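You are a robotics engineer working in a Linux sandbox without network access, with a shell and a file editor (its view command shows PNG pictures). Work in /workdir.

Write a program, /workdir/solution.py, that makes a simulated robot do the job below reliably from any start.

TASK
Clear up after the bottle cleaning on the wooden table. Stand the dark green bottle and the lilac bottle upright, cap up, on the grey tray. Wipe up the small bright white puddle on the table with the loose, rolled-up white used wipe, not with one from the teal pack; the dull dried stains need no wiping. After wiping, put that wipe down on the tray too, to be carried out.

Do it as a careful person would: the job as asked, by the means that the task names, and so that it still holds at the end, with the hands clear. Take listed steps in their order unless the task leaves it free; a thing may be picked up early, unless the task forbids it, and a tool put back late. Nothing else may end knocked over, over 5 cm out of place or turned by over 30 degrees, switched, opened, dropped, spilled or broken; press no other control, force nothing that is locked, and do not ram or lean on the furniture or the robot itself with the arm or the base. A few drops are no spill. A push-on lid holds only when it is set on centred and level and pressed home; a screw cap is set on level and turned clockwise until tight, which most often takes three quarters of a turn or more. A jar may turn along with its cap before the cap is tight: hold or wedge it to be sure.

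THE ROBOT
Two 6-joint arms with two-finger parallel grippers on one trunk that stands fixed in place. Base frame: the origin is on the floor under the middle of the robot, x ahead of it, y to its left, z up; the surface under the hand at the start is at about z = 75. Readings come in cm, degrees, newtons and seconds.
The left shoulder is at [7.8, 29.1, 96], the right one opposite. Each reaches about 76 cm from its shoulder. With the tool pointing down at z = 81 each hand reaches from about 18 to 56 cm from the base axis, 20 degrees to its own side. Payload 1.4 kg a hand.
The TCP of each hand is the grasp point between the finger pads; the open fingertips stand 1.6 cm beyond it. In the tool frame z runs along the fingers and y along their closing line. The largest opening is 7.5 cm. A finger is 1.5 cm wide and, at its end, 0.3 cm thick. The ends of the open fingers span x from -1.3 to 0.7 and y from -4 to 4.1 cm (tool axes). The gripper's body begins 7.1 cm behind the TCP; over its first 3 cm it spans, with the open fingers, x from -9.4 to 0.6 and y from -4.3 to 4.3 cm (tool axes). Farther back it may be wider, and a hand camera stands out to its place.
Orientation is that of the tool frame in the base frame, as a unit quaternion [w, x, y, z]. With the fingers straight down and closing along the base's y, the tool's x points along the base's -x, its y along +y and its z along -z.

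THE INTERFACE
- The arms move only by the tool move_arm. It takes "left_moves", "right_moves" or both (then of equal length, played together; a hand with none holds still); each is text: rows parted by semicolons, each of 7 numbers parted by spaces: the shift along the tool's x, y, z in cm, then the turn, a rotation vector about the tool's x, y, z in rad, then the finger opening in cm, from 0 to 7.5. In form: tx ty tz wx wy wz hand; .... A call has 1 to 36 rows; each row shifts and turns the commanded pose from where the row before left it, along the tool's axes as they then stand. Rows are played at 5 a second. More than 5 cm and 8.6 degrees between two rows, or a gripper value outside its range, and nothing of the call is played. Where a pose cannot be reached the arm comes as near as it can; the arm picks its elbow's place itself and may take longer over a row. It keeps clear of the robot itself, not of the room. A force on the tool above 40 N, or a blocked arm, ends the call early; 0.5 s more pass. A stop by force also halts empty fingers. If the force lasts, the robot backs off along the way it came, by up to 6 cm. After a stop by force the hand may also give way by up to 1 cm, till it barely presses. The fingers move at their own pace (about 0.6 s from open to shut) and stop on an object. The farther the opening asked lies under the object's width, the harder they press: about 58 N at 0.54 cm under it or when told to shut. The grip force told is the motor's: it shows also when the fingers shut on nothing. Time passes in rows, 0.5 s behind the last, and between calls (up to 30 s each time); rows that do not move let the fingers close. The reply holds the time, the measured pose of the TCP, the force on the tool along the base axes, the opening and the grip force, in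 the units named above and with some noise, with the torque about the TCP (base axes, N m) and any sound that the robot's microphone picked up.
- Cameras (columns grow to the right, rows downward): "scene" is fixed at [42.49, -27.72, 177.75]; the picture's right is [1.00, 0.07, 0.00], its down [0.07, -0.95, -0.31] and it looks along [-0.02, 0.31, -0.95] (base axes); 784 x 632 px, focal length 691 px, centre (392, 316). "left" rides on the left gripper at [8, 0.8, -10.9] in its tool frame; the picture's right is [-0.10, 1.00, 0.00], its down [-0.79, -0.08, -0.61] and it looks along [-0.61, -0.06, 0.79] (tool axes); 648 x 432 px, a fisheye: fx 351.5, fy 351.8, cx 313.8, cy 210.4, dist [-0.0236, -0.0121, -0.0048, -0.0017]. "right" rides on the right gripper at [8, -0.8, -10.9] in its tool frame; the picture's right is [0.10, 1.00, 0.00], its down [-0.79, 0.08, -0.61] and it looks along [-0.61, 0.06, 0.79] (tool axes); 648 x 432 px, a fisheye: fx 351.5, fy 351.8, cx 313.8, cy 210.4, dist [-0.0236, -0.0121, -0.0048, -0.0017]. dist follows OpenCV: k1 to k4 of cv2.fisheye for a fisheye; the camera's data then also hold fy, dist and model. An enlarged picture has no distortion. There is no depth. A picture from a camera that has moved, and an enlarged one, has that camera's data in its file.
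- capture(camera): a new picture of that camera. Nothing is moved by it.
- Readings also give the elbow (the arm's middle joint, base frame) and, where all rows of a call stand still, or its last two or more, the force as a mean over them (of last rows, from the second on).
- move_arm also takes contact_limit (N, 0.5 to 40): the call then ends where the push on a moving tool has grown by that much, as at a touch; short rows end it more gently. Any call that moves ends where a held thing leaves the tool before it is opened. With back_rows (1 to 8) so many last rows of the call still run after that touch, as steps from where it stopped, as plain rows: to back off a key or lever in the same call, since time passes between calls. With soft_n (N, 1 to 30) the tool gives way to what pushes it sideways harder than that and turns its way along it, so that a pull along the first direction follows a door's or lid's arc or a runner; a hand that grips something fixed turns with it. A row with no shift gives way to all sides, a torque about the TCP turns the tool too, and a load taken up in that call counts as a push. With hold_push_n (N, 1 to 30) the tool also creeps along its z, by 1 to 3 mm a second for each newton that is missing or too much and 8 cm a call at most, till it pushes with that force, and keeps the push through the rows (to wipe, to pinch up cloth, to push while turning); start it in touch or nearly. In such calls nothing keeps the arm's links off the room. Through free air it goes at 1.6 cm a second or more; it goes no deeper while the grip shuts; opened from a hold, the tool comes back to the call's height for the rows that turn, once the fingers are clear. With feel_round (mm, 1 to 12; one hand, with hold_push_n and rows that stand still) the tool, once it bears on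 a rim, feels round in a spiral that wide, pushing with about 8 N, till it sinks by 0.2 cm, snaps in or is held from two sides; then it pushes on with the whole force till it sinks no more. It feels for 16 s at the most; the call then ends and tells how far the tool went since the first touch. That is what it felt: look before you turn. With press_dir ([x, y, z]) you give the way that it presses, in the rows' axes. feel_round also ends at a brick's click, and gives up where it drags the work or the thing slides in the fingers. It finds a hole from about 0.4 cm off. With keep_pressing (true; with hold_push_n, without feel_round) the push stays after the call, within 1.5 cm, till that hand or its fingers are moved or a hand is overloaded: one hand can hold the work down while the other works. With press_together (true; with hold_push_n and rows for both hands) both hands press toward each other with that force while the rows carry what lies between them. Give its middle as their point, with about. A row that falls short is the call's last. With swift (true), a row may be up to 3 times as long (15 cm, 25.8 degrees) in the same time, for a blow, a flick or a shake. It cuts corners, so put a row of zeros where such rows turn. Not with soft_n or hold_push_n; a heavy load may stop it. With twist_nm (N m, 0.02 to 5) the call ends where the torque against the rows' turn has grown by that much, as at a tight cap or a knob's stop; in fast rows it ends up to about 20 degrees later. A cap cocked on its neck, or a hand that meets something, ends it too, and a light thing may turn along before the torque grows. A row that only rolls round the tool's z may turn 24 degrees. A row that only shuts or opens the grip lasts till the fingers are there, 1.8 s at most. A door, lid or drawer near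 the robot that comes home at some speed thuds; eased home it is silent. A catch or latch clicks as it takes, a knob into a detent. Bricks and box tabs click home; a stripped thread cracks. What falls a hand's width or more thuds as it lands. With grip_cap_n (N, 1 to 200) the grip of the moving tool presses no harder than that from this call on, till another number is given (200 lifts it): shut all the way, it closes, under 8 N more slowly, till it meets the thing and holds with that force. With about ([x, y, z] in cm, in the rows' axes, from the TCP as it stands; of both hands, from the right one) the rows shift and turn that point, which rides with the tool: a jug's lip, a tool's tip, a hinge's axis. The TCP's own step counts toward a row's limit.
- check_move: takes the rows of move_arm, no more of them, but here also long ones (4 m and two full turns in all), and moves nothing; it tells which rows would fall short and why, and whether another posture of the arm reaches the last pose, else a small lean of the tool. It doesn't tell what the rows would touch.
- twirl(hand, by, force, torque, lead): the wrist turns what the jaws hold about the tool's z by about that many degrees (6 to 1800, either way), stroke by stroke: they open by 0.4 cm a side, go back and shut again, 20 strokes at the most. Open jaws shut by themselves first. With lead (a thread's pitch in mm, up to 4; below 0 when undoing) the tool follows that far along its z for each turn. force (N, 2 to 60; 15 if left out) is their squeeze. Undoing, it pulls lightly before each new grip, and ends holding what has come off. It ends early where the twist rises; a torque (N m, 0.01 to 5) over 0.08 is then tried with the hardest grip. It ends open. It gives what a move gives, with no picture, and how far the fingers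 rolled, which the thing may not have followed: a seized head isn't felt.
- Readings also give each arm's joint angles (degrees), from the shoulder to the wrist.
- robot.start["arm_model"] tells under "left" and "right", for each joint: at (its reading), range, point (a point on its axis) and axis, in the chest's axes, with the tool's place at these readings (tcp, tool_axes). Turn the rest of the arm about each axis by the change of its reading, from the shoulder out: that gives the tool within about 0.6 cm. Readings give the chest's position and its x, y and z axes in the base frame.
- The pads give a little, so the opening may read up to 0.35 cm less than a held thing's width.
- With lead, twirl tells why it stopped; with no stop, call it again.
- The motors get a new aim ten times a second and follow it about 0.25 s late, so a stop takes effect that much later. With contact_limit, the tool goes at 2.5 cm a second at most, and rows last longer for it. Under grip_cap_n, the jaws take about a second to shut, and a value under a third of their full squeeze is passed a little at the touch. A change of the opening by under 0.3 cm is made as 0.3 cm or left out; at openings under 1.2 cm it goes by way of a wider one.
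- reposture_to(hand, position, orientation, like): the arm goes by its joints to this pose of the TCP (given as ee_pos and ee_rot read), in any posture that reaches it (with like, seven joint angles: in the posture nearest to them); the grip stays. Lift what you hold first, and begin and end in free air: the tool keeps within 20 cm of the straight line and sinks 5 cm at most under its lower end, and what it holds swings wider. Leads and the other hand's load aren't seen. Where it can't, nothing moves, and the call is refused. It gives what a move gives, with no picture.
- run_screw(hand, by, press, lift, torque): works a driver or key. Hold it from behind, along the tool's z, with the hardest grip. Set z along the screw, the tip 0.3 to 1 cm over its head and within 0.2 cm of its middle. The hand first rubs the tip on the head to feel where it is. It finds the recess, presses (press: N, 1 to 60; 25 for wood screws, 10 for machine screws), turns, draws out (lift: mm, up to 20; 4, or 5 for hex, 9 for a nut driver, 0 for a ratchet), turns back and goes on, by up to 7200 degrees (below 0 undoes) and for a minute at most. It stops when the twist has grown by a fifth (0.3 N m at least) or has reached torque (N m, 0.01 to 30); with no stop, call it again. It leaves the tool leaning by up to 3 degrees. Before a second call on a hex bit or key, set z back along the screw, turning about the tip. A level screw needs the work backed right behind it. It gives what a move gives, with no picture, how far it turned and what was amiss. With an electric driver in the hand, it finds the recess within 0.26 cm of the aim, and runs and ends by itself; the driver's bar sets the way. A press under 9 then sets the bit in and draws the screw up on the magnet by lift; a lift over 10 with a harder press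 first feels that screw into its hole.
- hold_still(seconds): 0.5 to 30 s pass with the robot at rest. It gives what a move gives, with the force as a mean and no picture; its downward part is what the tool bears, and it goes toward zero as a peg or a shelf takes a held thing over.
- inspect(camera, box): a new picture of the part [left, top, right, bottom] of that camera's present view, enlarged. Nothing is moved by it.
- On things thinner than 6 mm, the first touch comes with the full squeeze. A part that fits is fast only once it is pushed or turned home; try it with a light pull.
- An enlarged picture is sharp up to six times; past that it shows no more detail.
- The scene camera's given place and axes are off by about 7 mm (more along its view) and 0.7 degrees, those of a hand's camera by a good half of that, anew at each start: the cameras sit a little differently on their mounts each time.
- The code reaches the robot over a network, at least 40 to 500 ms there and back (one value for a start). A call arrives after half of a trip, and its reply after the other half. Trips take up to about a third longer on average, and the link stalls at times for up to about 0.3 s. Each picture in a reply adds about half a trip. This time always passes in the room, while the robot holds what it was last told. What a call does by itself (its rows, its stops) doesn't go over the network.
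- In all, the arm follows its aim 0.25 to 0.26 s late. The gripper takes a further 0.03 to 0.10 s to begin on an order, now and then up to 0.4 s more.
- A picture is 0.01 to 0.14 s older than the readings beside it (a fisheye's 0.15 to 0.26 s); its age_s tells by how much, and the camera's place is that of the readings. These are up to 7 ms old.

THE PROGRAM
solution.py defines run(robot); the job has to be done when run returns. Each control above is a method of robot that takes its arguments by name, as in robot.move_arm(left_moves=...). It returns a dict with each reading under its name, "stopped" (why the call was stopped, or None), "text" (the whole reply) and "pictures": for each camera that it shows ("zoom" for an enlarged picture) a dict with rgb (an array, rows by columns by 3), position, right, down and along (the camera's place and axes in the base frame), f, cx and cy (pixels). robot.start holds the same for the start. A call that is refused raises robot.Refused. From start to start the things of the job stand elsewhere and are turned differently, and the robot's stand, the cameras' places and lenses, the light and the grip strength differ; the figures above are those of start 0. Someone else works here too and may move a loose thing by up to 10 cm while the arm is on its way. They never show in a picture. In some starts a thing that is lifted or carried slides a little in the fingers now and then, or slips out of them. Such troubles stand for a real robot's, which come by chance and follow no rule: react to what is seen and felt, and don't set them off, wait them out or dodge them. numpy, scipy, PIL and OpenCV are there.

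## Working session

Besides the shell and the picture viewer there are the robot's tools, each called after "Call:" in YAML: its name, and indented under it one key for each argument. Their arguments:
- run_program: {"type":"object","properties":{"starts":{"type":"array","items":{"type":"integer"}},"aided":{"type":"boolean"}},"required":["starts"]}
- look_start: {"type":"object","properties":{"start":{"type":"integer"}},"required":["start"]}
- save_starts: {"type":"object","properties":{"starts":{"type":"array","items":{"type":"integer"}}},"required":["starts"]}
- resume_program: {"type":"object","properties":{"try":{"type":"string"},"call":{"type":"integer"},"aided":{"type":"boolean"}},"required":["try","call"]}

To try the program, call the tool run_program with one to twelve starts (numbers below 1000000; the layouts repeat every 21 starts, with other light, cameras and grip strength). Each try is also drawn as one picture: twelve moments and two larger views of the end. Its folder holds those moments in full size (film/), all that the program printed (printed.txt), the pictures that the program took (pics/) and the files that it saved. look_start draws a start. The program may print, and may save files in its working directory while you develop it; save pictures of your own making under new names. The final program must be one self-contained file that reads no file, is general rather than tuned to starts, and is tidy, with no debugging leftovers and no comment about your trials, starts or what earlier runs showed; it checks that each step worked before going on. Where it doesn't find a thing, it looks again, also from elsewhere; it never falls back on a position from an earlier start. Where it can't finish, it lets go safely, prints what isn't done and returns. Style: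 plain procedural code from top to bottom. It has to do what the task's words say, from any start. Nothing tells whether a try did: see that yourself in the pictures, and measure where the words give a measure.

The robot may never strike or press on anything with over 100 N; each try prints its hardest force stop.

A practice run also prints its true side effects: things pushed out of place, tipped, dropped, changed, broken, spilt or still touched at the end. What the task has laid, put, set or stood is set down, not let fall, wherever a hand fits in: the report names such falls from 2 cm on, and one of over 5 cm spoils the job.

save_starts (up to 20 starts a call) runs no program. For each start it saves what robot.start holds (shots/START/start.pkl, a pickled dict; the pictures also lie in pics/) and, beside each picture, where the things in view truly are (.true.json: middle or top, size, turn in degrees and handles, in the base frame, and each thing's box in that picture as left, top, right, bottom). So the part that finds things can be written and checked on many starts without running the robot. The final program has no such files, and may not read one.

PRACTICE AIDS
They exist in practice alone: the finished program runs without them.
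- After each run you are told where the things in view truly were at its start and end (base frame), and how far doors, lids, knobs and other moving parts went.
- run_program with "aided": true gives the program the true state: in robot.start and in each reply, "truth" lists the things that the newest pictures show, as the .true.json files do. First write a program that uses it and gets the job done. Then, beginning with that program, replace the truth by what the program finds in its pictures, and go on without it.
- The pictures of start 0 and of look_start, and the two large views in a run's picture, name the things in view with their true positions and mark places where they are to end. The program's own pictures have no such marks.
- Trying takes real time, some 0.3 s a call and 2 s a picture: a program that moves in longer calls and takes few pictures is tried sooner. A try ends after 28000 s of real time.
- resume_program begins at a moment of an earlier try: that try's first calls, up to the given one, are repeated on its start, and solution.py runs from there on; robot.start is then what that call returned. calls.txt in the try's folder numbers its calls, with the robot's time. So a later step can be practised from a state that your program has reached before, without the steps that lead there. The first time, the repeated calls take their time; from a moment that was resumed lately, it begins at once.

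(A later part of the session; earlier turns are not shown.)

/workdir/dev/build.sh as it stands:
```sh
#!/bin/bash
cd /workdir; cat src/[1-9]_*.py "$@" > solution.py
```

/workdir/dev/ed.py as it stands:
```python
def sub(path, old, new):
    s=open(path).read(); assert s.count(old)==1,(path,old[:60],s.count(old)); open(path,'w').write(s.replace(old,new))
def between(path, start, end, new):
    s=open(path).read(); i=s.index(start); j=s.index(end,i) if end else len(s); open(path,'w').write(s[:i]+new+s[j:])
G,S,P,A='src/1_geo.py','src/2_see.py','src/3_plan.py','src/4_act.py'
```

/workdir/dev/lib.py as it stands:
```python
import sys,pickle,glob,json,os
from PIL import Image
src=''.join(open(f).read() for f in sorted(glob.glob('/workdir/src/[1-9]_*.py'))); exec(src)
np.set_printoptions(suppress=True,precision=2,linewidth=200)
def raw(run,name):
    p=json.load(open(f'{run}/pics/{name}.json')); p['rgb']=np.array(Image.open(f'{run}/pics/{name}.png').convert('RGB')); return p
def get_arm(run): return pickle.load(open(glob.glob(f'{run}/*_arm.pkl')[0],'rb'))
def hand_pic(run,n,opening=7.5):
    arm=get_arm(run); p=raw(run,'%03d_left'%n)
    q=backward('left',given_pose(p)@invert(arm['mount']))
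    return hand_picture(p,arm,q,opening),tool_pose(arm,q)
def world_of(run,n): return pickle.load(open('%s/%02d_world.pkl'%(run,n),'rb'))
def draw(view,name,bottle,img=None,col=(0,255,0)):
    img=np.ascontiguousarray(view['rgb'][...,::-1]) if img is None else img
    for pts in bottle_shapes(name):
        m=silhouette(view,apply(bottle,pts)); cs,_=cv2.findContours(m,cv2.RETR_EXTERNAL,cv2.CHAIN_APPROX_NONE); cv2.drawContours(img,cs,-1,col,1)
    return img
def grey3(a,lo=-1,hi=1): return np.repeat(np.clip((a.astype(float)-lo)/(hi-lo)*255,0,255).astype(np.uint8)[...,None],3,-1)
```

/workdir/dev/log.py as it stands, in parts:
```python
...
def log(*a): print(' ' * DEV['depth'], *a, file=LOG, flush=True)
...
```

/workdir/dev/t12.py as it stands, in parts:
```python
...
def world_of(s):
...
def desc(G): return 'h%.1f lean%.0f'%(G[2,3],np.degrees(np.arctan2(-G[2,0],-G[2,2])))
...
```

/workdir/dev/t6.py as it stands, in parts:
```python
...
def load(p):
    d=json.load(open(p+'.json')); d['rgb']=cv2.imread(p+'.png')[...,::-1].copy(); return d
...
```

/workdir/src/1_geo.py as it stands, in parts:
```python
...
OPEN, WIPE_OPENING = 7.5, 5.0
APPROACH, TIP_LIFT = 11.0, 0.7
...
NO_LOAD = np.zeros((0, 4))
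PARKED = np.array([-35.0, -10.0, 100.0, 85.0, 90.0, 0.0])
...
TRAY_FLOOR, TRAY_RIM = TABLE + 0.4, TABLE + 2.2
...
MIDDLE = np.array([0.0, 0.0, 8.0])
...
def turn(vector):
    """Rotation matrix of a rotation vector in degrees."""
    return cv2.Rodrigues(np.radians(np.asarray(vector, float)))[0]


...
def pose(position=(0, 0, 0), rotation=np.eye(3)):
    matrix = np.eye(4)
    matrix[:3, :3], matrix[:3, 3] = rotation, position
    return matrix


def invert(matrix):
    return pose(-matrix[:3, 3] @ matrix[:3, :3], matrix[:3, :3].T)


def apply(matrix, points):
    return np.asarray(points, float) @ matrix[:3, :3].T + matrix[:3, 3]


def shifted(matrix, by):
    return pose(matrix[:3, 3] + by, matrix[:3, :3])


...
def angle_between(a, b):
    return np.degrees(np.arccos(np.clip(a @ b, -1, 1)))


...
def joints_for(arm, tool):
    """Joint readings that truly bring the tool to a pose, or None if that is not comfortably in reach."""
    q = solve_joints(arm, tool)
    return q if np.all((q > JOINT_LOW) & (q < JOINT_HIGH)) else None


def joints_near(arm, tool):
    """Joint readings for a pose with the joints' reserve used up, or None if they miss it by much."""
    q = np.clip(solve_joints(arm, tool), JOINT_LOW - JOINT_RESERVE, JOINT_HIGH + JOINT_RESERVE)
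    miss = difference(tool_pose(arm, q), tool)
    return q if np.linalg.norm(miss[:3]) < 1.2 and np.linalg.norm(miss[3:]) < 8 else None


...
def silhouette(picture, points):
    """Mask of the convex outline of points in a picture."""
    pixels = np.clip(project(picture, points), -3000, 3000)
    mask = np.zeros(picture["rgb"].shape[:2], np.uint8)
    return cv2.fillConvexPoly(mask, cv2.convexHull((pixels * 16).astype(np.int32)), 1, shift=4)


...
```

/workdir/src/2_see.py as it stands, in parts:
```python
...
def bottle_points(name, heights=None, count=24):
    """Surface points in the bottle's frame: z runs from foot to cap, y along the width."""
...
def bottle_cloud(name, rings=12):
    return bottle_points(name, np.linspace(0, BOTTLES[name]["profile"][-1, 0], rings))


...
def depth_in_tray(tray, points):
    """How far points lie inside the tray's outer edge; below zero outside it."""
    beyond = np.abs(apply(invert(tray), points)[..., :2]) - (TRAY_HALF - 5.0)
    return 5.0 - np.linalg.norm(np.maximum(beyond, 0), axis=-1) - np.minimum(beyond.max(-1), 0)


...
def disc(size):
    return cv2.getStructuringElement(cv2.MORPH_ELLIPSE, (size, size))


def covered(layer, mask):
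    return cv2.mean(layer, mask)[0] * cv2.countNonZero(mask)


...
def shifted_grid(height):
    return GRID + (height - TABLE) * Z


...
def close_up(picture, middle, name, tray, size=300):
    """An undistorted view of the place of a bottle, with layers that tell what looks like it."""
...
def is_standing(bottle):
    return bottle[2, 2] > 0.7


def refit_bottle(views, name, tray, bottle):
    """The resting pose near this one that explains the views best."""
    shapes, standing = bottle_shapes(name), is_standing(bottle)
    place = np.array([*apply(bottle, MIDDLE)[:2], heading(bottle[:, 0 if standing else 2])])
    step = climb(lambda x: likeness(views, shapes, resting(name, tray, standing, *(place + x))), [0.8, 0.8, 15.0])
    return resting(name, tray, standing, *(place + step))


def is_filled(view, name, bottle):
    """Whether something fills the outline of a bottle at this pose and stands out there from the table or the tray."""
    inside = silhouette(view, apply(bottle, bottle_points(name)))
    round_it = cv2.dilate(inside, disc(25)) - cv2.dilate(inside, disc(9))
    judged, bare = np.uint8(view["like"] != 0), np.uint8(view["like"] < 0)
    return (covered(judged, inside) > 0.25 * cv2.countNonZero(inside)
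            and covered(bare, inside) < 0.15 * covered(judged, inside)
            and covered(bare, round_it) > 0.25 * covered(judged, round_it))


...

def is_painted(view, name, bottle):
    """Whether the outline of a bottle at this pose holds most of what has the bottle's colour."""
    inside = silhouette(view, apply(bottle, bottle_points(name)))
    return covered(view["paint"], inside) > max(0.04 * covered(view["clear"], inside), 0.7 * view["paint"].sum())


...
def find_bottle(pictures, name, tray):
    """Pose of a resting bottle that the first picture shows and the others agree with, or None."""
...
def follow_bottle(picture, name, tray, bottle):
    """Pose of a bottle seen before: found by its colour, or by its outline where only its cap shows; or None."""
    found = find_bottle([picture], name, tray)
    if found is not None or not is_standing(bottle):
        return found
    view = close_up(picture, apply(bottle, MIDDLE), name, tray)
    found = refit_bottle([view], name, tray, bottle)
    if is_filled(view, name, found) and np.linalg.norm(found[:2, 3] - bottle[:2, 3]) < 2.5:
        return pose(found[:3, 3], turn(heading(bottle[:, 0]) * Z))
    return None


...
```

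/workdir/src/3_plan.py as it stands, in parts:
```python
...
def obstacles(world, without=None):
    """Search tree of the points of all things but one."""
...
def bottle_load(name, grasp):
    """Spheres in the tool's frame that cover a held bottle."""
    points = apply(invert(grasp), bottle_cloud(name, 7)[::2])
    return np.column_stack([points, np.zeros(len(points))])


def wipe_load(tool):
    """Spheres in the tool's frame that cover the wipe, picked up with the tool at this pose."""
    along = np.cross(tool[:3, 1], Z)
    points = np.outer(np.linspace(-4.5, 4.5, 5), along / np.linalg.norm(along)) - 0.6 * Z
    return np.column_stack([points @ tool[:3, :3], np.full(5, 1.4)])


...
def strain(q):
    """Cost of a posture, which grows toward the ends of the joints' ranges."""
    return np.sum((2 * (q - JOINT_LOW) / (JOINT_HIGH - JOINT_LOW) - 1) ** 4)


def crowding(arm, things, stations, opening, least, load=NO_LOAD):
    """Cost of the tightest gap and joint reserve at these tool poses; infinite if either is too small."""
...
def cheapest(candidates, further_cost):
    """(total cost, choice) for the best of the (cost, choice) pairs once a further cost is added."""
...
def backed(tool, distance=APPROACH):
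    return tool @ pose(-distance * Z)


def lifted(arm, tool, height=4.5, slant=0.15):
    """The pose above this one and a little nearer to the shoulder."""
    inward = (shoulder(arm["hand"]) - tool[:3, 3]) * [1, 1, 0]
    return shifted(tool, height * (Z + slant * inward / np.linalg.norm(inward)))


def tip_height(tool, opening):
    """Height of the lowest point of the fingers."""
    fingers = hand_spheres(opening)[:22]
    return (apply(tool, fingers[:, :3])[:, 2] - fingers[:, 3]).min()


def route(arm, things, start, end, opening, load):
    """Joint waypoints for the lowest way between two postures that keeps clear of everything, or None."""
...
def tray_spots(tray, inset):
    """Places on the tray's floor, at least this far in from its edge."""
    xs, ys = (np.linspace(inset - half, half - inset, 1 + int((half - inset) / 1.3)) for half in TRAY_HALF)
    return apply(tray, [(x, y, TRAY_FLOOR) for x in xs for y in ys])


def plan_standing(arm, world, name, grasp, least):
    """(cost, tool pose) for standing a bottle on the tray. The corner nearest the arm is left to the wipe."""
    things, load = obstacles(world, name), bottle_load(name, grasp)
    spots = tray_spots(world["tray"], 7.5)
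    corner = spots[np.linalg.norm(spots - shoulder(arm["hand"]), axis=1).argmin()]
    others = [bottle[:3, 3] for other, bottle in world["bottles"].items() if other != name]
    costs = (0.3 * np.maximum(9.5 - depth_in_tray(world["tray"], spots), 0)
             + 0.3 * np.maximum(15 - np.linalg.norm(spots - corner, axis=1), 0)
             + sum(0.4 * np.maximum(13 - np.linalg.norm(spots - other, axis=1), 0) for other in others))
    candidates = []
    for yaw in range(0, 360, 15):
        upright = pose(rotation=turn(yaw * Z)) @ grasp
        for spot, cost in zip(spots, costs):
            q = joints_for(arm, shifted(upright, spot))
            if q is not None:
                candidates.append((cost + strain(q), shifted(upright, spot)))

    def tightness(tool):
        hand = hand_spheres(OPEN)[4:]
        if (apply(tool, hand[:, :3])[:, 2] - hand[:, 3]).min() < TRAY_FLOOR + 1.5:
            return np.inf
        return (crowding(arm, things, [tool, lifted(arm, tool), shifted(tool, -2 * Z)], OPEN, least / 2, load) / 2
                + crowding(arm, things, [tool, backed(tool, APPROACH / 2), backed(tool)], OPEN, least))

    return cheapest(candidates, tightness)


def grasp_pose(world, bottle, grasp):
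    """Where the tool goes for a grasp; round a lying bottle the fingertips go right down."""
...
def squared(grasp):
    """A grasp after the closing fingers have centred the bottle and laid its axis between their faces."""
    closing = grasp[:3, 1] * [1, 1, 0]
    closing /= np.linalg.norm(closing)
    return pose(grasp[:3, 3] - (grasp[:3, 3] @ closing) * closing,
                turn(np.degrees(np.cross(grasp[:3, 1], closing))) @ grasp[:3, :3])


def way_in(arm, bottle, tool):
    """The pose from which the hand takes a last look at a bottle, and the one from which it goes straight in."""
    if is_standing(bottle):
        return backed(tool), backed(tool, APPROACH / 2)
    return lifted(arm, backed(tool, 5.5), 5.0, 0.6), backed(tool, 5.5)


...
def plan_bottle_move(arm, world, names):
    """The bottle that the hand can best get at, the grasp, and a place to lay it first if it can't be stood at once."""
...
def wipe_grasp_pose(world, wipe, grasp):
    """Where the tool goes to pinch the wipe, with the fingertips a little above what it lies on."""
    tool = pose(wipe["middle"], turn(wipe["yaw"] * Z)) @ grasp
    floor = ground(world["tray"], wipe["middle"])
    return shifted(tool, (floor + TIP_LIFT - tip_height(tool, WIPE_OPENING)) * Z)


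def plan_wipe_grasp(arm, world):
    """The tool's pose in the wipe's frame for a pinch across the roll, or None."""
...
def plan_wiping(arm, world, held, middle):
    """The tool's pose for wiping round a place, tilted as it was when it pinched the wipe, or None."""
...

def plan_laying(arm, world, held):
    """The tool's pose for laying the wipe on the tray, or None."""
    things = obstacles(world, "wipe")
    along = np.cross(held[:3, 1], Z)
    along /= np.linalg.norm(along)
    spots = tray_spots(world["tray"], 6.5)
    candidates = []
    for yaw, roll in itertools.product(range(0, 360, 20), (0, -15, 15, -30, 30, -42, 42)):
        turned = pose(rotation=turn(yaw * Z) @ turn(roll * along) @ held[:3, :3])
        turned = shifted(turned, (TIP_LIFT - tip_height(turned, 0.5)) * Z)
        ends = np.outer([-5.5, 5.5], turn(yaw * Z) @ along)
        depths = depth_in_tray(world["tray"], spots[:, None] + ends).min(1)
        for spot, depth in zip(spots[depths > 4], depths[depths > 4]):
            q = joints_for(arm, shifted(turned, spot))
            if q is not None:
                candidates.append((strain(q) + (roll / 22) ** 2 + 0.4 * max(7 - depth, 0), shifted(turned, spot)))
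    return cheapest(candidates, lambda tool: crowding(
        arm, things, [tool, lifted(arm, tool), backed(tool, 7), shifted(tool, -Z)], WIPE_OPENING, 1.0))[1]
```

View /workdir/dev/t.png

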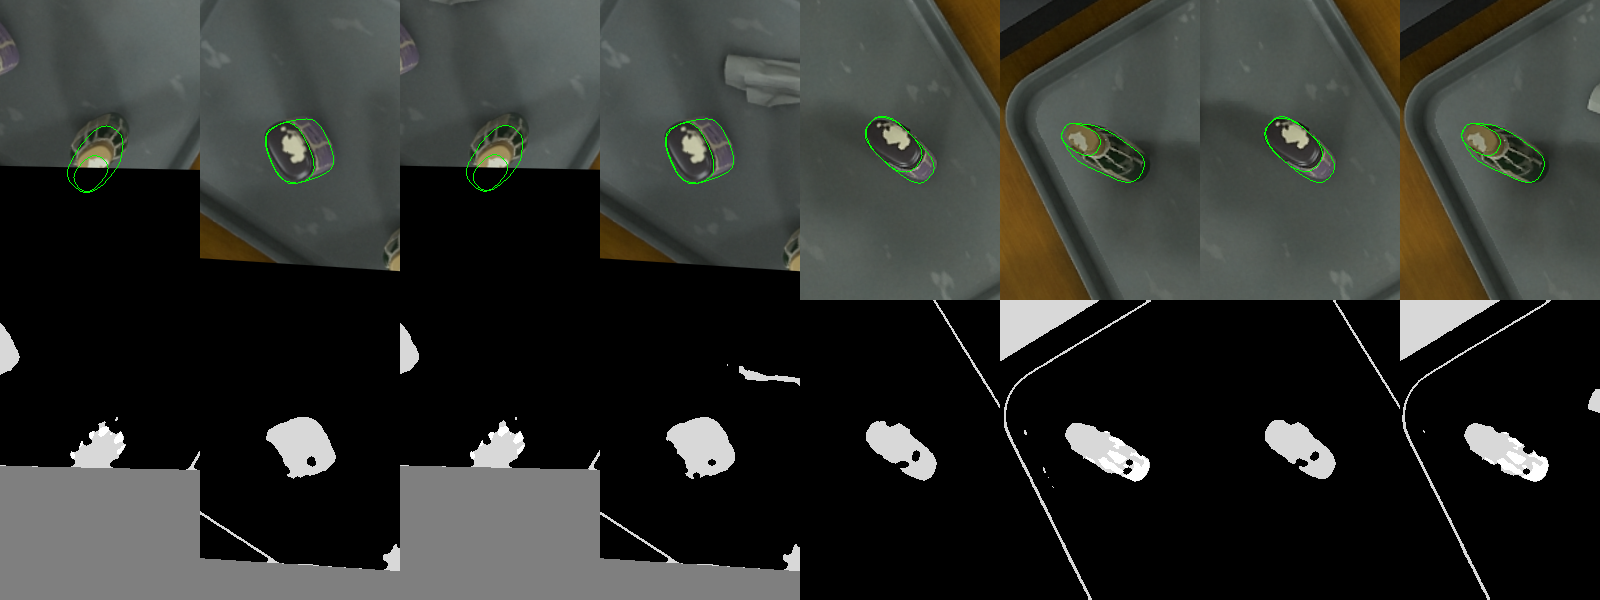

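```bash
cd /workdir && cat > dev/t24.py <<'E'
exec(open('/workdir/dev/lib.py').read())
rng=np.random.default_rng(0); stats=[]; neg=[]
def st(view,name,bottle,er=0):
    inside = silhouette(view, apply(bottle, bottle_points(name)))
    round_it = cv2.dilate(inside, disc(25)) - cv2.dilate(inside, disc(9))
    if er: inside=cv2.erode(inside,disc(er))
    judged, bare = np.uint8(view["like"] != 0), np.uint8(view["like"] < 0)
    return covered(judged, inside)/cv2.countNonZero(inside), covered(bare, inside)/(covered(judged, inside)+1), covered(bare, round_it)/(covered(judged, round_it)+1)
for run in sorted(sum([glob.glob('runs/%s_start*'%r) for r in sys.argv[1:]],[])):
    L=open(run+'/log.txt').read(); T=[eval(l.split('TRUE')[1]) for l in L.split('\n') if 'TRUE' in l]
    for f,t in zip(sorted(glob.glob(run+'/*world.pkl')),T):
        W=pickle.load(open(f,'rb')); t={a[:5]:(b,c) for a,b,c in t}
        for name,k in (('green','dark '),('lilac','lilac')):
            b=W['bottles'].get(name)
            if b is None or np.linalg.norm(apply(b,MIDDLE)[:2]-t[k][0][:2])>3.5 or not is_standing(b): continue
            v=close_up(W['scene'],apply(b,MIDDLE),name,W['tray']); r=refit_bottle([v],name,W['tray'],b)
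            stats.append([*st(v,name,r),st(v,name,r,7)[1],st(v,name,b)[1],np.linalg.norm(r[:2,3]-b[:2,3])])
s=np.array(stats); print(len(s)); print(np.percentile(s,[0,2,10,50,90,98,100],axis=0))
E
python3 dev/t24.py 014 015 016
```

```text
172
[[0.6  0.   0.86 0.   0.   0.  ]
 [1.   0.   0.96 0.   0.   0.  ]
 [1.   0.   0.99 0.   0.   0.01]
 [1.   0.11 1.   0.03 0.12 0.12]
 [1.   0.22 1.   0.13 0.29 0.44]
 [1.   0.29 1.   0.18 0.34 0.84]
 [1.   0.3  1.   0.22 0.38 1.4 ]]
```

```bash
cd /workdir && python3 - <<'E'
exec(open('dev/ed.py').read())
between(S,'def is_filled(','def is_painted(','''def is_filled(view, name, bottle, gaps=0.18):
    """Whether something fills the outline of a bottle at this pose and stands out there from the table or the tray."""
    outline = silhouette(view, apply(bottle, bottle_points(name)))
    inside, round_it = cv2.erode(outline, disc(7)), cv2.dilate(outline, disc(25)) - cv2.dilate(outline, disc(9))
    judged, bare = np.uint8(view["like"] != 0), np.uint8(view["like"] < 0)
    return (covered(judged, inside) > 0.25 * cv2.countNonZero(inside)
            and covered(bare, inside) < gaps * covered(judged, inside)
            and covered(bare, round_it) > 0.25 * covered(judged, round_it))


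def is_gone(view, name, bottle):
    """Whether a view shows the bare table or tray where a bottle is meant to be."""
    inside = cv2.erode(silhouette(view, apply(bottle, bottle_points(name))), disc(7))
    return covered(np.uint8(view["like"] < 0), inside) > 0.4 * cv2.countNonZero(inside)


''')
sub(S,'if is_filled(view, name, found) and np.linalg','if is_filled(view, name, found, 0.3) and np.linalg')
E
python3 dev/t23.py 014 015 016; cat > dev/t25.py <<'E'
# hand-camera searches in the saved runs, with the present finder
exec(open('/workdir/dev/lib.py').read())
import re
n=0;none=0
for run in sorted(sum([glob.glob('runs/%s_start*'%r) for r in sys.argv[1:]],[])):
    L=open(run+'/log.txt').read().split('\n'); worlds=sorted(glob.glob(run+'/*world.pkl')); pics=sorted(glob.glob(run+'/pics/*_left.png'))[1:]
    k=-1;w=0; pend=[]
    for i,l in enumerate(L):
        if "'camera': 'left'" in l:
            k+=1
            m=re.match(r'\s*= find_bottle (\w+)',L[i+1])
            if m: pend.append((m.group(1),int(os.path.basename(pics[k])[:3])))
        if 'TRUE' in l:
            t={a[:5]:(b,c) for a,b,c in eval(l.split('TRUE')[1])}; W=pickle.load(open(worlds[w],'rb')); w+=1
            for name,num in pend:
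                hp,_=hand_pic(run,num); b=find_bottle([hp,W['scene']],name,W['tray']); n+=1; c=t['dark ' if name=='green' else 'lilac']
                if b is None: none+=1; print(run,num,name,'none')
                elif np.linalg.norm(apply(b,MIDDLE)[:2]-c[0][:2])>3.6 or is_standing(b)!=(c[1]<30): print(run,num,name,'BAD',apply(b,MIDDLE),c)
            pend=[]
print(n,none)
E
python3 dev/t25.py 014 015 016
```

```text
runs/014_start1/08_world.pkl green [ 53.51 -16.73  83.4 ] [ 53.46 -15.43  83.4 ]
runs/014_start1/09_world.pkl green [ 53.46 -16.68  83.4 ] [ 53.5  -15.44  83.4 ]
runs/016_start25/02_world.pkl green [54.86 14.6  76.99] [54.36 12.79 76.99]
runs/016_start25/05_world.pkl green [54.87 14.6  76.99] [54.39 12.84 76.99]
221
106 0
```

```bash
cd /workdir && cat dev/t12.py; cat dev/t19.py
```

```text
import sys,time,json,pickle; sys.path.insert(0,'.')
from solution import *
np.set_printoptions(suppress=True,precision=0,linewidth=200)
def world_of(s):
    st=pickle.load(open(f'shots/{s}/start.pkl','rb'))
    sph=np.vstack([arm_spheres(new_arm(st,h),read_joints(st,h),7.5) for h in SIDE])
    pic=scene_picture(st['pictures']['scene'],sph)
    T={}
    for c in ('left','right','scene'):
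        T.update({t['name']:t for t in json.load(open(f'shots/{s}/pics/000_{c}.true.json'))['things']})
    t=T['bottle tray']; tray=pose([*t['centre'][:2],0],turn(t['yaw']*Z))
    g=T['dark green bottle']; l=T['lilac bottle']; w=T['used wet wipe']
    bottles={'green':resting('green',tray,False,*g['centre'][:2],g['yaw']-90),'lilac':resting('lilac',tray,True,*l['centre'][:2],l['yaw']-90)}
    yaw=g['yaw']-186; mid=np.array([*w['centre'][:2],76.2])
    wipe=dict(middle=mid,yaw=yaw,places=mid+np.array([[a,b,0] for a in range(-5,6) for b in (-1.3,0,1.3)])@turn(yaw*Z).T)
    C=find_clutter(pic,find_tray(pic),bottles,[]); 
    C=C[(np.linalg.norm(C[:,:2],axis=1)>68)&(np.linalg.norm(C[:,:2]-l['centre'][:2],axis=1)>8)&(np.linalg.norm(C[:,:2]-g['centre'][:2],axis=1)>12)]
    return new_arm(st,'left'),dict(tray=tray,bottles=bottles,wipe=wipe,clutter=C,puddle=None),mid+turn((yaw+20)*Z)@[3.5,-10.2,-1.2]
def desc(G): return 'h%.1f lean%.0f'%(G[2,3],np.degrees(np.arctan2(-G[2,0],-G[2,2])))
def lift(way,q0,q1): return None if way is None else (len(way),int(q0[1]-way[0][1]),int(q1[1]-way[-2][1]))
if __name__=='__main__':
  for s in map(int,sys.argv[1:]) if len(sys.argv)>1 else range(21):
    arm,W,pud=world_of(s); names=['green','lilac']; t0=time.time(); print('--',s,W['tray'][:2,3])
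    while names:
        for (least,leans),n in itertools.product(GRASP_DEMANDS,names):
            G=plan_bottle_grasp(arm,W,n,least,leans)
            if G is not None: break
        else: print('NO GRASP',names); break
        names.remove(n); B=W['bottles'][n]; T=grasp_pose(W,B,G); H=invert(B)@T
        c,P=plan_standing(arm,W,n,H,1.0); q0=joints_for(arm,lifted(arm,T)); q1=joints_for(arm,lifted(arm,P))
        qp=joints_for(arm,way_in(arm,B,T)[0])
        r0=lift(route(arm,obstacles(W),PARKED,qp,7.5,NO_LOAD),PARKED,qp)
        r1=lift(route(arm,obstacles(W,n),q0,q1,6,bottle_load(n,H)),q0,q1)
        gap=room(arm,obstacles(W,n),joints_for(arm,T),7.5)[0]
        W['bottles'][n]=P@invert(H)
        print(' ',n,least,desc(G),'roll%.0f'%np.degrees(np.arcsin(T[2,1])),joints_for(arm,T),'gap%.1f'%gap,'->',W['bottles'][n][:2,3],joints_for(arm,P),'%.1f'%c,r0,r1)
    G=plan_wipe_grasp(arm,W); T=wipe_grasp_pose(W,W['wipe'],G); arm['load']=wipe_load(T); P=plan_wiping(arm,W,T,pud); L=plan_laying(arm,W,T)
    print('  wipe',joints_for(arm,T),'tilt%.0f'%angle_between(T[:3,2],-Z),joints_for(arm,P),L[:2,3],joints_for(arm,L),'tilt%.0f'%angle_between(L[:3,2],-Z),'%.0fs'%(time.time()-t0))
# map: for a lying bottle at (x,y,yaw), at which demand level is a grasp found
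import sys; sys.path.insert(0,'dev'); from t12 import *
from multiprocessing import Pool
arm,W0,_=world_of(int(sys.argv[1])); name=sys.argv[2]
def one(a):
    x,y,yaw=a; W=dict(W0,bottles={name:resting(name,W0['tray'],False,x,y,yaw)},wipe=None)
    for k,(least,leans) in enumerate(GRASP_DEMANDS):
        if plan_bottle_grasp(arm,W,name,least,leans) is not None: return str(k)
    return 's' if plan_shift(arm,W,name) else '.'
xs=eval(sys.argv[3]); ys=eval(sys.argv[4]); yaws=eval(sys.argv[5])
with Pool(2) as p: R=iter(p.map(one,list(itertools.product(xs,ys,yaws))))
print('yaws',list(yaws)); print('x\\y',*['%*d'%(len(yaws),y) for y in ys])
for x in xs: print('%3d'%x,*[''.join(next(R) for _ in yaws) for y in ys])
```

```bash
cd /workdir && dev/build.sh && (python3 dev/t12.py 0 1 2 3 4 5 6 7 8 9 10 > /tmp/a.txt 2>&1 & python3 dev/t12.py 11 12 13 14 15 16 17 18 19 20 > /tmp/b.txt 2>&1; wait); cat /tmp/a.txt /tmp/b.txt | sed 's/\. / /g; s/\.\]/]/g; s/  */ /g' | cut -c1-150
```

```text
-- 0 [ 45 -17]
 lilac 3.0 h10.0 lean45 roll0 [ 4 17 127 -8 88 -2] gap9.7 -> [ 47 -11] [45 46 78 11 90 0] 0.0 (3, 0, 0) (3, 0, 6)
 green 3.0 h9.0 lean70 roll-9 [ 5 70 48 57 69 81] gap5.7 -> [ 40 -26] [ 60 55 83 -28 96 2] 1.3 (3, 0, 0) (3, 13, 34)
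 wipe [ 21 28 121 31 90 1] tilt0 [31 40 99 40 90 26] [ 35 -14] [ 63 64 56 48 98 -58] tilt15 2s
-- 1 [42 -8]
 lilac 3.0 h8.0 lean-30 roll0 [ 23 33 109 43 120 -80] gap5.0 -> [45 -3] [ 53 56 65 55 120 -98] 0.8 (3, 0, 6) (3, 0, 6)
 green 3.0 h9.0 lean70 roll-9 [-0 70 47 59 68 75] gap5.7 -> [ 36 -16] [ 53 39 117 -45 75 -6] 1.3 (3, 0, 0) (3, 22, 34)
 wipe [ 12 26 125 29 90 -8] tilt0 [ 24 36 106 37 90 19] [33 -1] [ 55 43 93 44 90 -85] tilt0 4s
-- 2 [ 40 -20]
 lilac 3.0 h8.0 lean-30 roll0 [ 15 42 93 52 119 -76] gap6.6 -> [ 37 -14] [ 42 60 57 55 61 104] 2.5 (3, 0, 6) (3, 6, 6)
 green 3.0 h9.0 lean70 roll-9 [ 5 70 48 57 69 81] gap5.7 -> [ 51 -12] [ 32 54 82 -15 42 -24] 1.0 (3, 0, 0) (3, 0, 6)
 wipe [ 21 28 121 31 90 1] tilt0 [31 40 99 40 90 26] [ 30 -13] [ 65 47 88 30 89 -95] tilt15 4s
-- 3 [42 -7]
 lilac 3.0 h10.0 lean45 roll0 [-11 17 126 -8 97 7] gap8.4 -> [49 -3] [36 37 94 4 84 -6] 0.0 (3, 0, 0) (3, 0, 6)
 green 3.0 h9.0 lean70 roll-12 [-6 68 51 57 67 69] gap5.8 -> [ 35 -11] [ 48 32 129 -50 68 -9] 1.1 (3, 0, 0) (3, 13, 34)
 wipe [ 2 25 126 29 90 -18] tilt0 [ 17 33 112 35 90 12] [31 -0] [ 44 37 104 39 90 104] tilt0 3s
-- 4 [ 40 -20]
 green 3.0 h9.0 lean70 roll-9 [ 5 70 48 57 69 81] gap4.8 -> [ 48 -20] [ 57 58 77 -21 121 12] 0.1 (3, 0, 0) (3, 6, 13)
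 lilac 3.0 h10.0 lean45 roll0 [ 30 20 121 -1 113 25] gap9.6 -> [ 32 -26] [64 53 65 18 82 -8] 0.2 (3, 0, 0) (3, 0, 0)
 wipe [ 21 28 121 31 90 1] tilt0 [31 40 99 40 90 26] [ 33 -16] [54 59 64 42 86 74] tilt15 2s
-- 5 [ 40 -25]
 green 3.0 h9.0 lean70 roll-9 [11 72 44 56 70 87] gap5.5 -> [ 48 -25] [ 60 68 56 -10 123 14] 0.3 (3, 0, 0) (3, 6, 13)
 lilac 3.0 h11.0 lean35 roll0 [ 24 26 102 55 125 95] gap9.4 -> [ 37 -19] [57 53 57 34 89 -2] 1.5 (3, 0, 0) (3, 0, 6)
 wipe [ 28 32 115 33 90 8] tilt0 [37 46 90 45 90 32] [ 30 -18] [ 68 57 69 39 89 -92] tilt15 4s
-- 6 [ 40 -20]
 green 3.0 h9.0 lean70 roll-9 [ 5 70 48 57 69 81] gap5.7 -> [ 48 -20] [ 57 58 77 -21 121 12] 0.1 (3, 0, 0) (3, 6, 13)
 lilac 3.0 h10.0 lean45 roll0 [ 1 1 144 -4 115 27] gap8.2 -> [ 32 -26] [64 53 65 18 82 -8] 0.2 (3, 0, 0) (3, 0, 0)
 wipe [ 21 28 121 31 90 1] tilt0 [31 40 99 40 90 26] [ 33 -16] [54 59 64 42 86 74] tilt15 2s
-- 7 [ 45 -16]
 green 3.0 h9.0 lean70 roll-9 [ 5 70 48 57 69 81] gap5.7 -> [ 53 -20] [ 49 60 74 -23 100 4] 0.1 (3, 0, 6) (3, 13, 0)
 lilac 3.0 h11.0 lean35 roll0 [ 6 24 104 51 125 89] gap9.4 -> [ 35 -20] [60 54 57 34 90 -0] 0.2 (3, 0, 0) (3, 0, 6)
 wipe [ 21 28 121 31 90 1] tilt0 [31 40 99 40 90 26] [ 36 -11] [47 53 76 37 84 68] tilt15 3s
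-- 8 [ 40 -20]
 green 3.0 h9.0 lean70 roll-9 [ 5 70 48 57 69 81] gap5.7 -> [ 48 -20] [ 57 58 77 -21 121 12] 0.1 (3, 0, 0) (3, 6, 13)
 lilac 3.0 h10.0 lean45 roll0 [-13 2 143 -4 65 -28] gap7.4 -> [ 32 -26] [64 53 65 18 82 -8] 0.2 (3, 0, 0) (3, 0, 0)
 wipe [ 21 28 121 31 90 1] tilt0 [31 40 99 40 90 26] [ 33 -16] [54 59 64 42 86 74] tilt15 2s
-- 9 [ 52 -21]
 lilac 3.0 h11.0 lean35 roll0 [ 28 39 81 59 125 87] gap7.1 -> [ 43 -15] [51 54 57 35 93 5] 2.8 (3, 0, 0) (3, 0, 6)
 green 3.0 h9.0 lean70 roll-9 [ 5 70 48 57 69 81] gap5.7 -> [ 57 -12] [ 29 68 53 1 40 -26] 1.3 (3, 0, 0) (3, 0, 6)
Traceback (most recent call last):
 File "/workdir/dev/t12.py", line 38, in <module>
 print(' wipe',joints_for(arm,T),'tilt%.0f'%angle_between(T[:3,2],-Z),joints_for(arm,P),L[:2,3],joints_for(arm,L),'tilt%.0f'%angle_between(L[:3,2],-Z)
 ~^^^^^^
TypeError: 'NoneType' object is not subscriptable
-- 11 [ 46 -22]
 green 3.0 h9.0 lean70 roll-9 [11 72 44 56 70 87] gap5.5 -> [ 54 -18] [ 54 67 56 -6 131 19] 0.3 (3, 0, 6) (3, 6, 13)
 lilac 3.0 h10.0 lean55 roll0 [ 16 17 126 13 141 61] gap5.7 -> [ 39 -28] [61 60 58 7 91 0] 0.2 (3, 0, 6) (3, 0, 6)
 wipe [ 28 32 115 33 90 8] tilt0 [36 44 92 44 90 46] [ 36 -18] [54 66 52 48 91 94] tilt15 3s
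-- 12 [ 44 -18]
 green 3.0 h9.0 lean70 roll-9 [ 5 70 48 57 69 81] gap5.7 -> [ 53 -19] [ 52 61 70 -19 116 10] 0.1 (3, 0, 0) (3, 6, 13)
 lilac 3.0 h10.0 lean45 roll0 [-20 13 129 2 60 -35] gap9.8 -> [ 36 -24] [61 54 64 17 91 1] 0.1 (3, 0, 0) (3, 0, 0)
 wipe [ 21 28 121 31 90 1] tilt0 [31 40 99 40 90 26] [ 38 -14] [48 64 56 47 85 69] tilt15 2s
-- 13 [ 47 -14]
 green 3.0 h7.5 lean63 roll-9 [ 5 73 45 58 62 80] gap5.4 -> [ 55 -13] [ 46 57 76 -14 109 10] 0.0 (3, 0, 6) (3, 13, 0)
 lilac 3.0 h10.0 lean45 roll0 [-17 34 96 26 51 -55] gap4.3 -> [ 39 -20] [56 49 72 13 87 -3] 0.1 (3, 0, 0) (3, 0, 6)
 wipe [ 21 28 121 31 90 1] tilt0 [ 30 39 101 39 90 40] [ 40 -10] [44 59 64 43 83 64] tilt15 2s
-- 14 [42 -6]
 lilac 3.0 h10.0 lean45 roll0 [ 3 10 134 -0 119 33] gap8.6 -> [49 -2] [35 36 96 4 83 -7] 0.0 (3, 0, 0) (3, 0, 6)
 green 3.0 h9.0 lean70 roll-12 [-6 68 51 57 67 69] gap5.8 -> [ 39 -11] [ 50 34 126 -50 83 -2] 1.1 (3, 0, 0) (3, 22, 34)
 wipe [ 2 25 126 29 90 -18] tilt0 [ 17 33 112 35 90 12] [31 -0] [ 44 37 105 39 90 104] tilt0 3s
-- 15 [ 40 -12]
 green 3.0 h9.0 lean70 roll-9 [-0 70 47 59 68 75] gap5.7 -> [ 52 -15] [ 50 53 87 -28 115 10] 0.0 (3, 0, 0) (3, 6, 13)
 lilac 3.0 h10.0 lean45 roll0 [-27 42 82 49 45 -80] gap8.3 -> [ 38 -16] [54 40 90 6 86 -4] 0.0 (3, 0, 0) (3, 0, 6)
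 wipe [ 12 26 125 29 90 -8] tilt0 [ 23 36 108 36 90 33] [33 -6] [ 60 41 100 25 93 -80] tilt15 2s
-- 16 [57 0]
 green 3.0 h9.0 lean63 roll0 [-28 41 110 28 63 92] gap3.3 -> [61 -4] [ 36 54 78 -14 109 10] 0.0 (3, 0, 0) (3, 6, 13)
 lilac 3.0 h10.0 lean45 roll0 [ 14 3 141 7 126 46] gap8.2 -> [59 10] [19 41 86 8 82 -8] 0.0 (3, 0, 0) (3, 0, 0)
 wipe [ 6 31 129 42 78 28] tilt25 [ 6 37 116 40 69 57] [51 -0] [ 46 60 70 34 115 -90] tilt29 2s
-- 17 [ 43 -11]
 lilac 3.0 h8.0 lean65 roll0 [-22 39 110 -16 39 -35] gap7.3 -> [ 54 -12] [ 44 54 84 -22 103 6] 0.0 (3, 0, 0) (3, 6, 6)
 green 3.0 h9.0 lean70 roll-9 [-0 70 47 59 68 75] gap5.7 -> [ 42 -16] [ 52 43 108 -41 88 -1] 0.5 (3, 0, 0) (3, 0, 22)
 wipe [ 12 26 125 29 90 -8] tilt0 [ 24 36 106 37 90 19] [34 -6] [46 51 79 50 90 86] tilt0 2s
-- 18 [ 41 -12]
 lilac 3.0 h8.0 lean65 roll0 [-22 39 103 13 28 -62] gap8.5 -> [ 53 -14] [ 47 54 83 -21 105 7] 0.0 (3, 0, 0) (3, 6, 13)
 green 3.0 h9.0 lean70 roll-9 [-0 70 47 59 68 75] gap5.7 -> [ 41 -18] [ 54 44 107 -40 90 0] 0.5 (3, 0, 0) (3, 0, 22)
 wipe [ 12 26 125 29 90 -8] tilt0 [ 24 36 106 37 90 19] [32 -7] [ 60 53 74 53 90 -80] tilt0 2s
-- 19 [42 -9]
 green 3.0 h9.0 lean70 roll-12 [-6 68 51 57 67 69] gap5.8 -> [ 54 -11] [ 45 51 92 -32 107 6] 0.0 (3, 0, 0) (3, 6, 13)
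 lilac 3.0 h10.0 lean45 roll0 [-22 19 124 -7 96 6] gap9.6 -> [ 40 -12] [50 37 94 5 83 -7] 0.0 (3, 0, 0) (3, 0, 6)
 wipe [ 2 25 126 29 90 -18] tilt0 [ 17 33 112 35 90 12] [33 -3] [ 57 43 94 43 90 -103] tilt0 2s
-- 20 [ 47 -19]
 lilac 3.0 h10.0 lean45 roll0 [ 8 39 86 49 135 82] gap8.5 -> [ 48 -16] [49 56 60 19 93 3] 0.1 (3, 0, 0) (3, 6, 6)
 green 3.0 h9.0 lean70 roll-9 [ 5 70 48 57 69 81] gap5.7 -> [ 36 -27] [ 57 53 86 -27 64 -10] 1.7 (3, 0, 0) (3, 0, 34)
 wipe [ 21 28 121 31 90 1] tilt0 [31 40 99 40 90 26] [ 38 -12] [ 56 53 77 36 86 -104] tilt15 3s
```

```bash
cd /workdir && python3 - <<'E'
exec(open('dev/ed.py').read())
sub(P,'+ 0.3 * np.maximum(15 - np.linalg.norm(spots - corner, axis=1), 0)','+ 0.07 * np.maximum(17 - np.linalg.norm(spots - corner, axis=1), 0) ** 2')
between(P,'def plan_laying(',None,'''def plan_laying(arm, world, held):
    """The tool's pose for laying the wipe on the tray, or None."""
    things, spots = obstacles(world, "wipe"), tray_spots(world["tray"], 6.5)
    along = np.cross(held[:3, 1], Z)
    along /= np.linalg.norm(along)
    for pitches in ((0,), (-25, 25), (-45, 45)):
        candidates = []
        for yaw, roll, pitch in itertools.product(range(0, 360, 20), (0, -15, 15, -30, 30, -42, 42), pitches):
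            tilt = turn(roll * along) @ turn(pitch * np.cross(Z, along))
            turned = pose(rotation=turn(yaw * Z) @ tilt @ held[:3, :3])
            turned = shifted(turned, (TIP_LIFT - tip_height(turned, 0.5)) * Z)
            ends = np.outer([-5.5, 5.5], turn(yaw * Z) @ along)
            depths = depth_in_tray(world["tray"], spots[:, None] + ends).min(1)
            for spot, depth in zip(spots[depths > 4], depths[depths > 4]):
                q = joints_for(arm, shifted(turned, spot))
                if q is not None:
                    candidates.append((strain(q) + (roll / 22) ** 2 + 0.4 * max(7 - depth, 0), shifted(turned, spot)))
        tool = cheapest(candidates, lambda tool: crowding(
            arm, things, [tool, lifted(arm, tool), backed(tool, 7), shifted(tool, -Z)], WIPE_OPENING, 1.0))[1]
        if tool is not None:
            return tool
    return None
''')
E
cat > dev/t26.py <<'E'
# Monte Carlo: plan the whole job on displaced layouts.  args: first last mode(jitter|tray|green|lilac|wipe)
import sys; sys.path.insert(0,'dev'); from t12 import *
from multiprocessing import Pool
mode=sys.argv[3]
def one(k):
    rng=np.random.default_rng(k); s=k%21; arm,W,pud=world_of(s); out='%d L%d '%(k,s)
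    arm['offsets']=rng.normal(0,1,6)*[.4,.5,.6,2.5,2.5,1]; arm['base']=pose(rng.normal(0,.6,3)*[1,1,0.7])
    W['puddle']=dict(middle=pud,places=pud+np.array([[a,b,0] for a in (-2,0,2) for b in (-2,0,2)]))
    def clouds():
        lv=shifted_grid(TRAY_RIM)[::5,::5]
        return {'tray':lv[depth_in_tray(W['tray'],lv)>0],'wipe':W['wipe']['places'],**{n:apply(b,bottle_cloud(n)) for n,b in W['bottles'].items()},'c':W['clutter']}
    for _ in range(100):
        if mode=='jitter': break
        d=turn(rng.uniform(0,360)*Z)@X*rng.uniform(4,10); C=clouds(); me=C.pop(mode)+d
        if cKDTree(np.vstack(list(C.values()))[:,:2]).query(me[:,:2])[0].min()<1 or me[:,0].min()<17.5: continue
        if mode=='tray': W['tray']=shifted(W['tray'],d)
        elif mode=='wipe': W['wipe']=dict(W['wipe'],middle=W['wipe']['middle']+d,places=W['wipe']['places']+d)
        else: W['bottles'][mode]=shifted(W['bottles'][mode],d)
        out+='d%s '%d[:2]; break
    names=['green','lilac']; odd=False
    for _ in range(5):
        if not names: break
        m=plan_bottle_move(arm,W,names)
        if m is None: return out+'NO GRASP %s %s'%(names,[apply(W['bottles'][n],MIDDLE)[:2] for n in names])
        n,G,place=m
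        if place is not None: W['bottles'][n]=place; out+='shift '; odd=True; continue
        names.remove(n); B=W['bottles'][n]; T=grasp_pose(W,B,G); H=squared(invert(B)@T)
        c,Pl=plan_standing(arm,W,n,H,1.0)
        if Pl is None: return out+'NO PLACE '+n
        q0=joints_near(arm,lifted(arm,T)); q1=joints_for(arm,lifted(arm,Pl)); qp=joints_for(arm,way_in(arm,B,T)[0])
        if route(arm,obstacles(W),PARKED,qp,7.5,NO_LOAD) is None: return out+'NO WAY TO '+n
        if route(arm,obstacles(W,n),q0,q1,6,bottle_load(n,H)) is None: return out+'NO WAY WITH '+n
        W['bottles'][n]=Pl@invert(H)
        if route(arm,obstacles(W),joints_for(arm,backed(Pl)),PARKED,7.5,NO_LOAD) is None: return out+'NO WAY BACK '+n
        out+='%s %s %s c%.1f '%(n,desc(G),W['bottles'][n][:2,3],c); odd|=c>4 or (n=='green' and G[2,0]>0)
    G=plan_wipe_grasp(arm,W)
    if G is None: return out+'NO WIPE GRASP'
    T=wipe_grasp_pose(W,W['wipe'],G); arm['load']=wipe_load(T); Pw=plan_wiping(arm,W,T,pud); L=plan_laying(arm,W,T)
    if Pw is None or L is None: return out+'NO WIPING' if Pw is None else out+'NO LAYING'
    if route(arm,obstacles(W,'wipe'),PARKED,joints_for(arm,lifted(arm,L)),0.5,arm['load']) is None: return out+'NO WAY TO LAY'
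    tilt=angle_between(L[:3,2],-Z); odd|=tilt>35
    return out+'lay %s tilt%.0f'%(L[:2,3],tilt) if odd else None
with Pool(2) as p:
    for r in p.imap(one,range(int(sys.argv[1]),int(sys.argv[2]))):
        if r: print(r.replace('. ',' ').replace('.]',']'),flush=True)
E
dev/build.sh; time python3 dev/t26.py 0 84 jitter
```

```text
9 L9 lilac h11.0 lean35 [ 49 -12] c4.2 green h9.0 lean70 [ 37 -29] c2.3 lay [ 39 -14] tilt15
30 L9 lilac h8.0 lean-45 [ 46 -12] c10.1 green h7.5 lean63 [ 43 -29] c3.9 lay [ 39 -14] tilt15
47 L5 green h9.0 lean70 [ 48 -25] c0.3 lilac h8.0 lean-30 [ 37 -19] c6.0 lay [ 30 -18] tilt15
51 L9 lilac h11.0 lean35 [ 46 -12] c6.5 green h9.0 lean57 [ 37 -29] c2.2 lay [ 39 -14] tilt15
72 L9 lilac h8.0 lean-30 [ 38 -18] c13.0 green h7.5 lean63 [ 54 -12] c0.9 lay [ 45 -17] tilt48
real	2m5.988s
user	4m3.078s
sys	0m3.665s
```

```bash
cd /workdir && for m in green lilac; do echo == $m; timeout 280 python3 dev/t26.py 100 163 $m; done
```

```text
== green
101 L17 d[1 9] lilac h8.0 lean65 [ 54 -12] c0.0 green h9.0 lean-65 [ 31 -15] c1.7 lay [37 -3] tilt0
106 L1 d[9 4] lilac h8.0 lean-30 [45 -3] c0.8 shift green h9.0 lean63 [ 34 -14] c0.6 lay [33 -1] tilt15
109 L4 d[10 -0] lilac h10.0 lean45 [ 43 -14] c0.0 NO GRASP ['green'] [array([67., 14])]
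114 L9 d[4 3] lilac h10.0 lean45 [ 52 -15] c1.2 shift green h7.5 lean63 [ 37 -29] c1.6 lay [ 42 -14] tilt15
119 L14 d[ 5 -1] lilac h10.0 lean45 [52 -2] c0.0 green h9.0 lean-65 [ 30 -10] c2.4 lay [34  2] tilt0
122 L17 d[ 4 -2] lilac h8.0 lean65 [ 54 -12] c0.0 green h9.0 lean-65 [ 36 -16] c2.5 lay [34 -3] tilt0
123 L18 d[ 5 -5] lilac h8.0 lean65 [ 50 -14] c0.0 shift green h9.0 lean70 [ 38 -18] c0.8 lay [32 -7] tilt0
125 L20 d[6 5] lilac h10.0 lean45 [ 51 -14] c0.1 shift green h7.5 lean63 [ 38 -27] c1.0 lay [ 41 -12] tilt15
127 L1 d[9 3] lilac h8.0 lean-30 [45 -3] c0.8 shift green h7.5 lean63 [ 36 -14] c0.9 lay [30 -4] tilt0
130 L4 d[6 0] lilac h10.0 lean45 [ 43 -14] c0.0 shift green h7.5 lean63 [ 32 -28] c1.2 lay [ 33 -13] tilt15
131 L5 d[ 6 -6] lilac h11.0 lean35 [ 43 -16] c1.5 NO GRASP ['green'] [array([64.,  3])]
135 L9 d[2 4] green h9.0 lean70 [ 54 -21] c0.5 lilac h8.0 lean-45 [ 49 -12] c9.0 lay [ 39 -14] tilt15
136 L10 d[ 3 -7] lilac h10.0 lean45 [ 43 -14] c0.0 shift green h7.5 lean63 [ 32 -28] c1.2 lay [ 33 -13] tilt15
140 L14 d[ 5 -1] lilac h10.0 lean45 [49 -2] c0.0 green h9.0 lean-65 [28 -9] c3.7 lay [34 -1] tilt15
143 L17 d[4 4] lilac h8.0 lean65 [ 54 -12] c0.0 green h9.0 lean-65 [ 37 -13] c2.7 lay [37 -3] tilt0
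144 L18 d[3 4] lilac h8.0 lean65 [ 53 -14] c0.0 green h9.0 lean-65 [ 26 -19] c2.3 lay [32 -7] tilt0
145 L19 d[ 5 -3] lilac h10.0 lean45 [50 -3] c0.0 green h9.0 lean-65 [ 31 -13] c8.0 lay [33 -3] tilt0
146 L20 d[9 4] lilac h10.0 lean45 [ 51 -14] c0.2 NO GRASP ['green'] [array([66., 18])]
147 L0 d[6 4] lilac h10.0 lean45 [ 47 -11] c0.0 shift green h9.0 lean57 [ 35 -24] c0.6 lay [ 35 -12] tilt15
148 L1 d[10 -0] lilac h8.0 lean-30 [45 -3] c0.8 NO GRASP ['green'] [array([67., 19])]
153 L6 d[10  1] lilac h10.0 lean45 [ 43 -14] c0.0 NO GRASP ['green'] [array([67., 15])]
156 L9 d[8 5] lilac h8.0 lean-30 [ 38 -15] c17.0 shift green h7.5 lean63 [ 54 -12] c1.0 NO LAYING
158 L11 d[5 4] lilac h10.0 lean45 [ 48 -16] c0.1 shift green h9.0 lean63 [ 39 -28] c0.7 lay [ 36 -16] tilt15
159 L12 d[4 3] lilac h10.0 lean45 [ 47 -13] c0.0 shift green h7.5 lean63 [ 33 -27] c1.0 lay [ 38 -11] tilt15
== lilac
131 L5 d[ 6 -6] shift green h9.0 lean70 [ 46 -28] c0.4 NO GRASP ['lilac'] [array([47., 15])]
135 L9 d[-6 -4] green h9.0 lean70 [ 51 -24] c0.5 lilac h8.0 lean-30 [ 40 -12] c17.0 lay [ 56 -17] tilt42
146 L20 d[9 4] green h9.0 lean70 [ 56 -20] c0.2 lilac h8.0 lean-45 [ 45 -13] c4.7 lay [ 36 -14] tilt15
152 L5 d[ 4 -4] lilac h8.0 lean-30 [ 37 -16] c4.9 green h9.0 lean70 [ 54 -16] c1.1 lay [ 30 -18] tilt15
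```

```bash
cd /workdir && for m in tray wipe; do echo == $m; timeout 280 python3 dev/t26.py 200 263 $m; done
```

```text
== tray
233 L2 d[ 4 -8] lilac h11.0 lean35 [ 38 -19] c6.4 green h9.0 lean70 [ 55 -19] c1.2 lay [ 31 -18] tilt15
236 L5 d[ 3 -5] green h9.0 lean70 [ 46 -21] c0.9 lilac h11.0 lean35 [ 35 -21] c11.6 lay [ 31 -28] tilt38
238 L7 d[ 1 -9] green h9.0 lean70 [ 48 -26] c0.6 lilac h11.0 lean35 [ 44 -17] c6.1 lay [ 34 -17] tilt15
257 L5 d[ 6 -2] green h9.0 lean70 [ 46 -30] c0.6 lilac h11.0 lean35 [ 44 -18] c5.2 lay [ 34 -20] tilt15
261 L9 d[6 7] lilac h8.0 lean-45 [ 49 -14] c7.3 green h7.5 lean63 [60 -5] c1.1 lay [48 -7] tilt15
== wipe
261 L9 d[6 7] lilac h8.0 lean-45 [ 49 -12] c6.5 green h9.0 lean70 [ 43 -29] c2.0 lay [ 39 -14] tilt15
```

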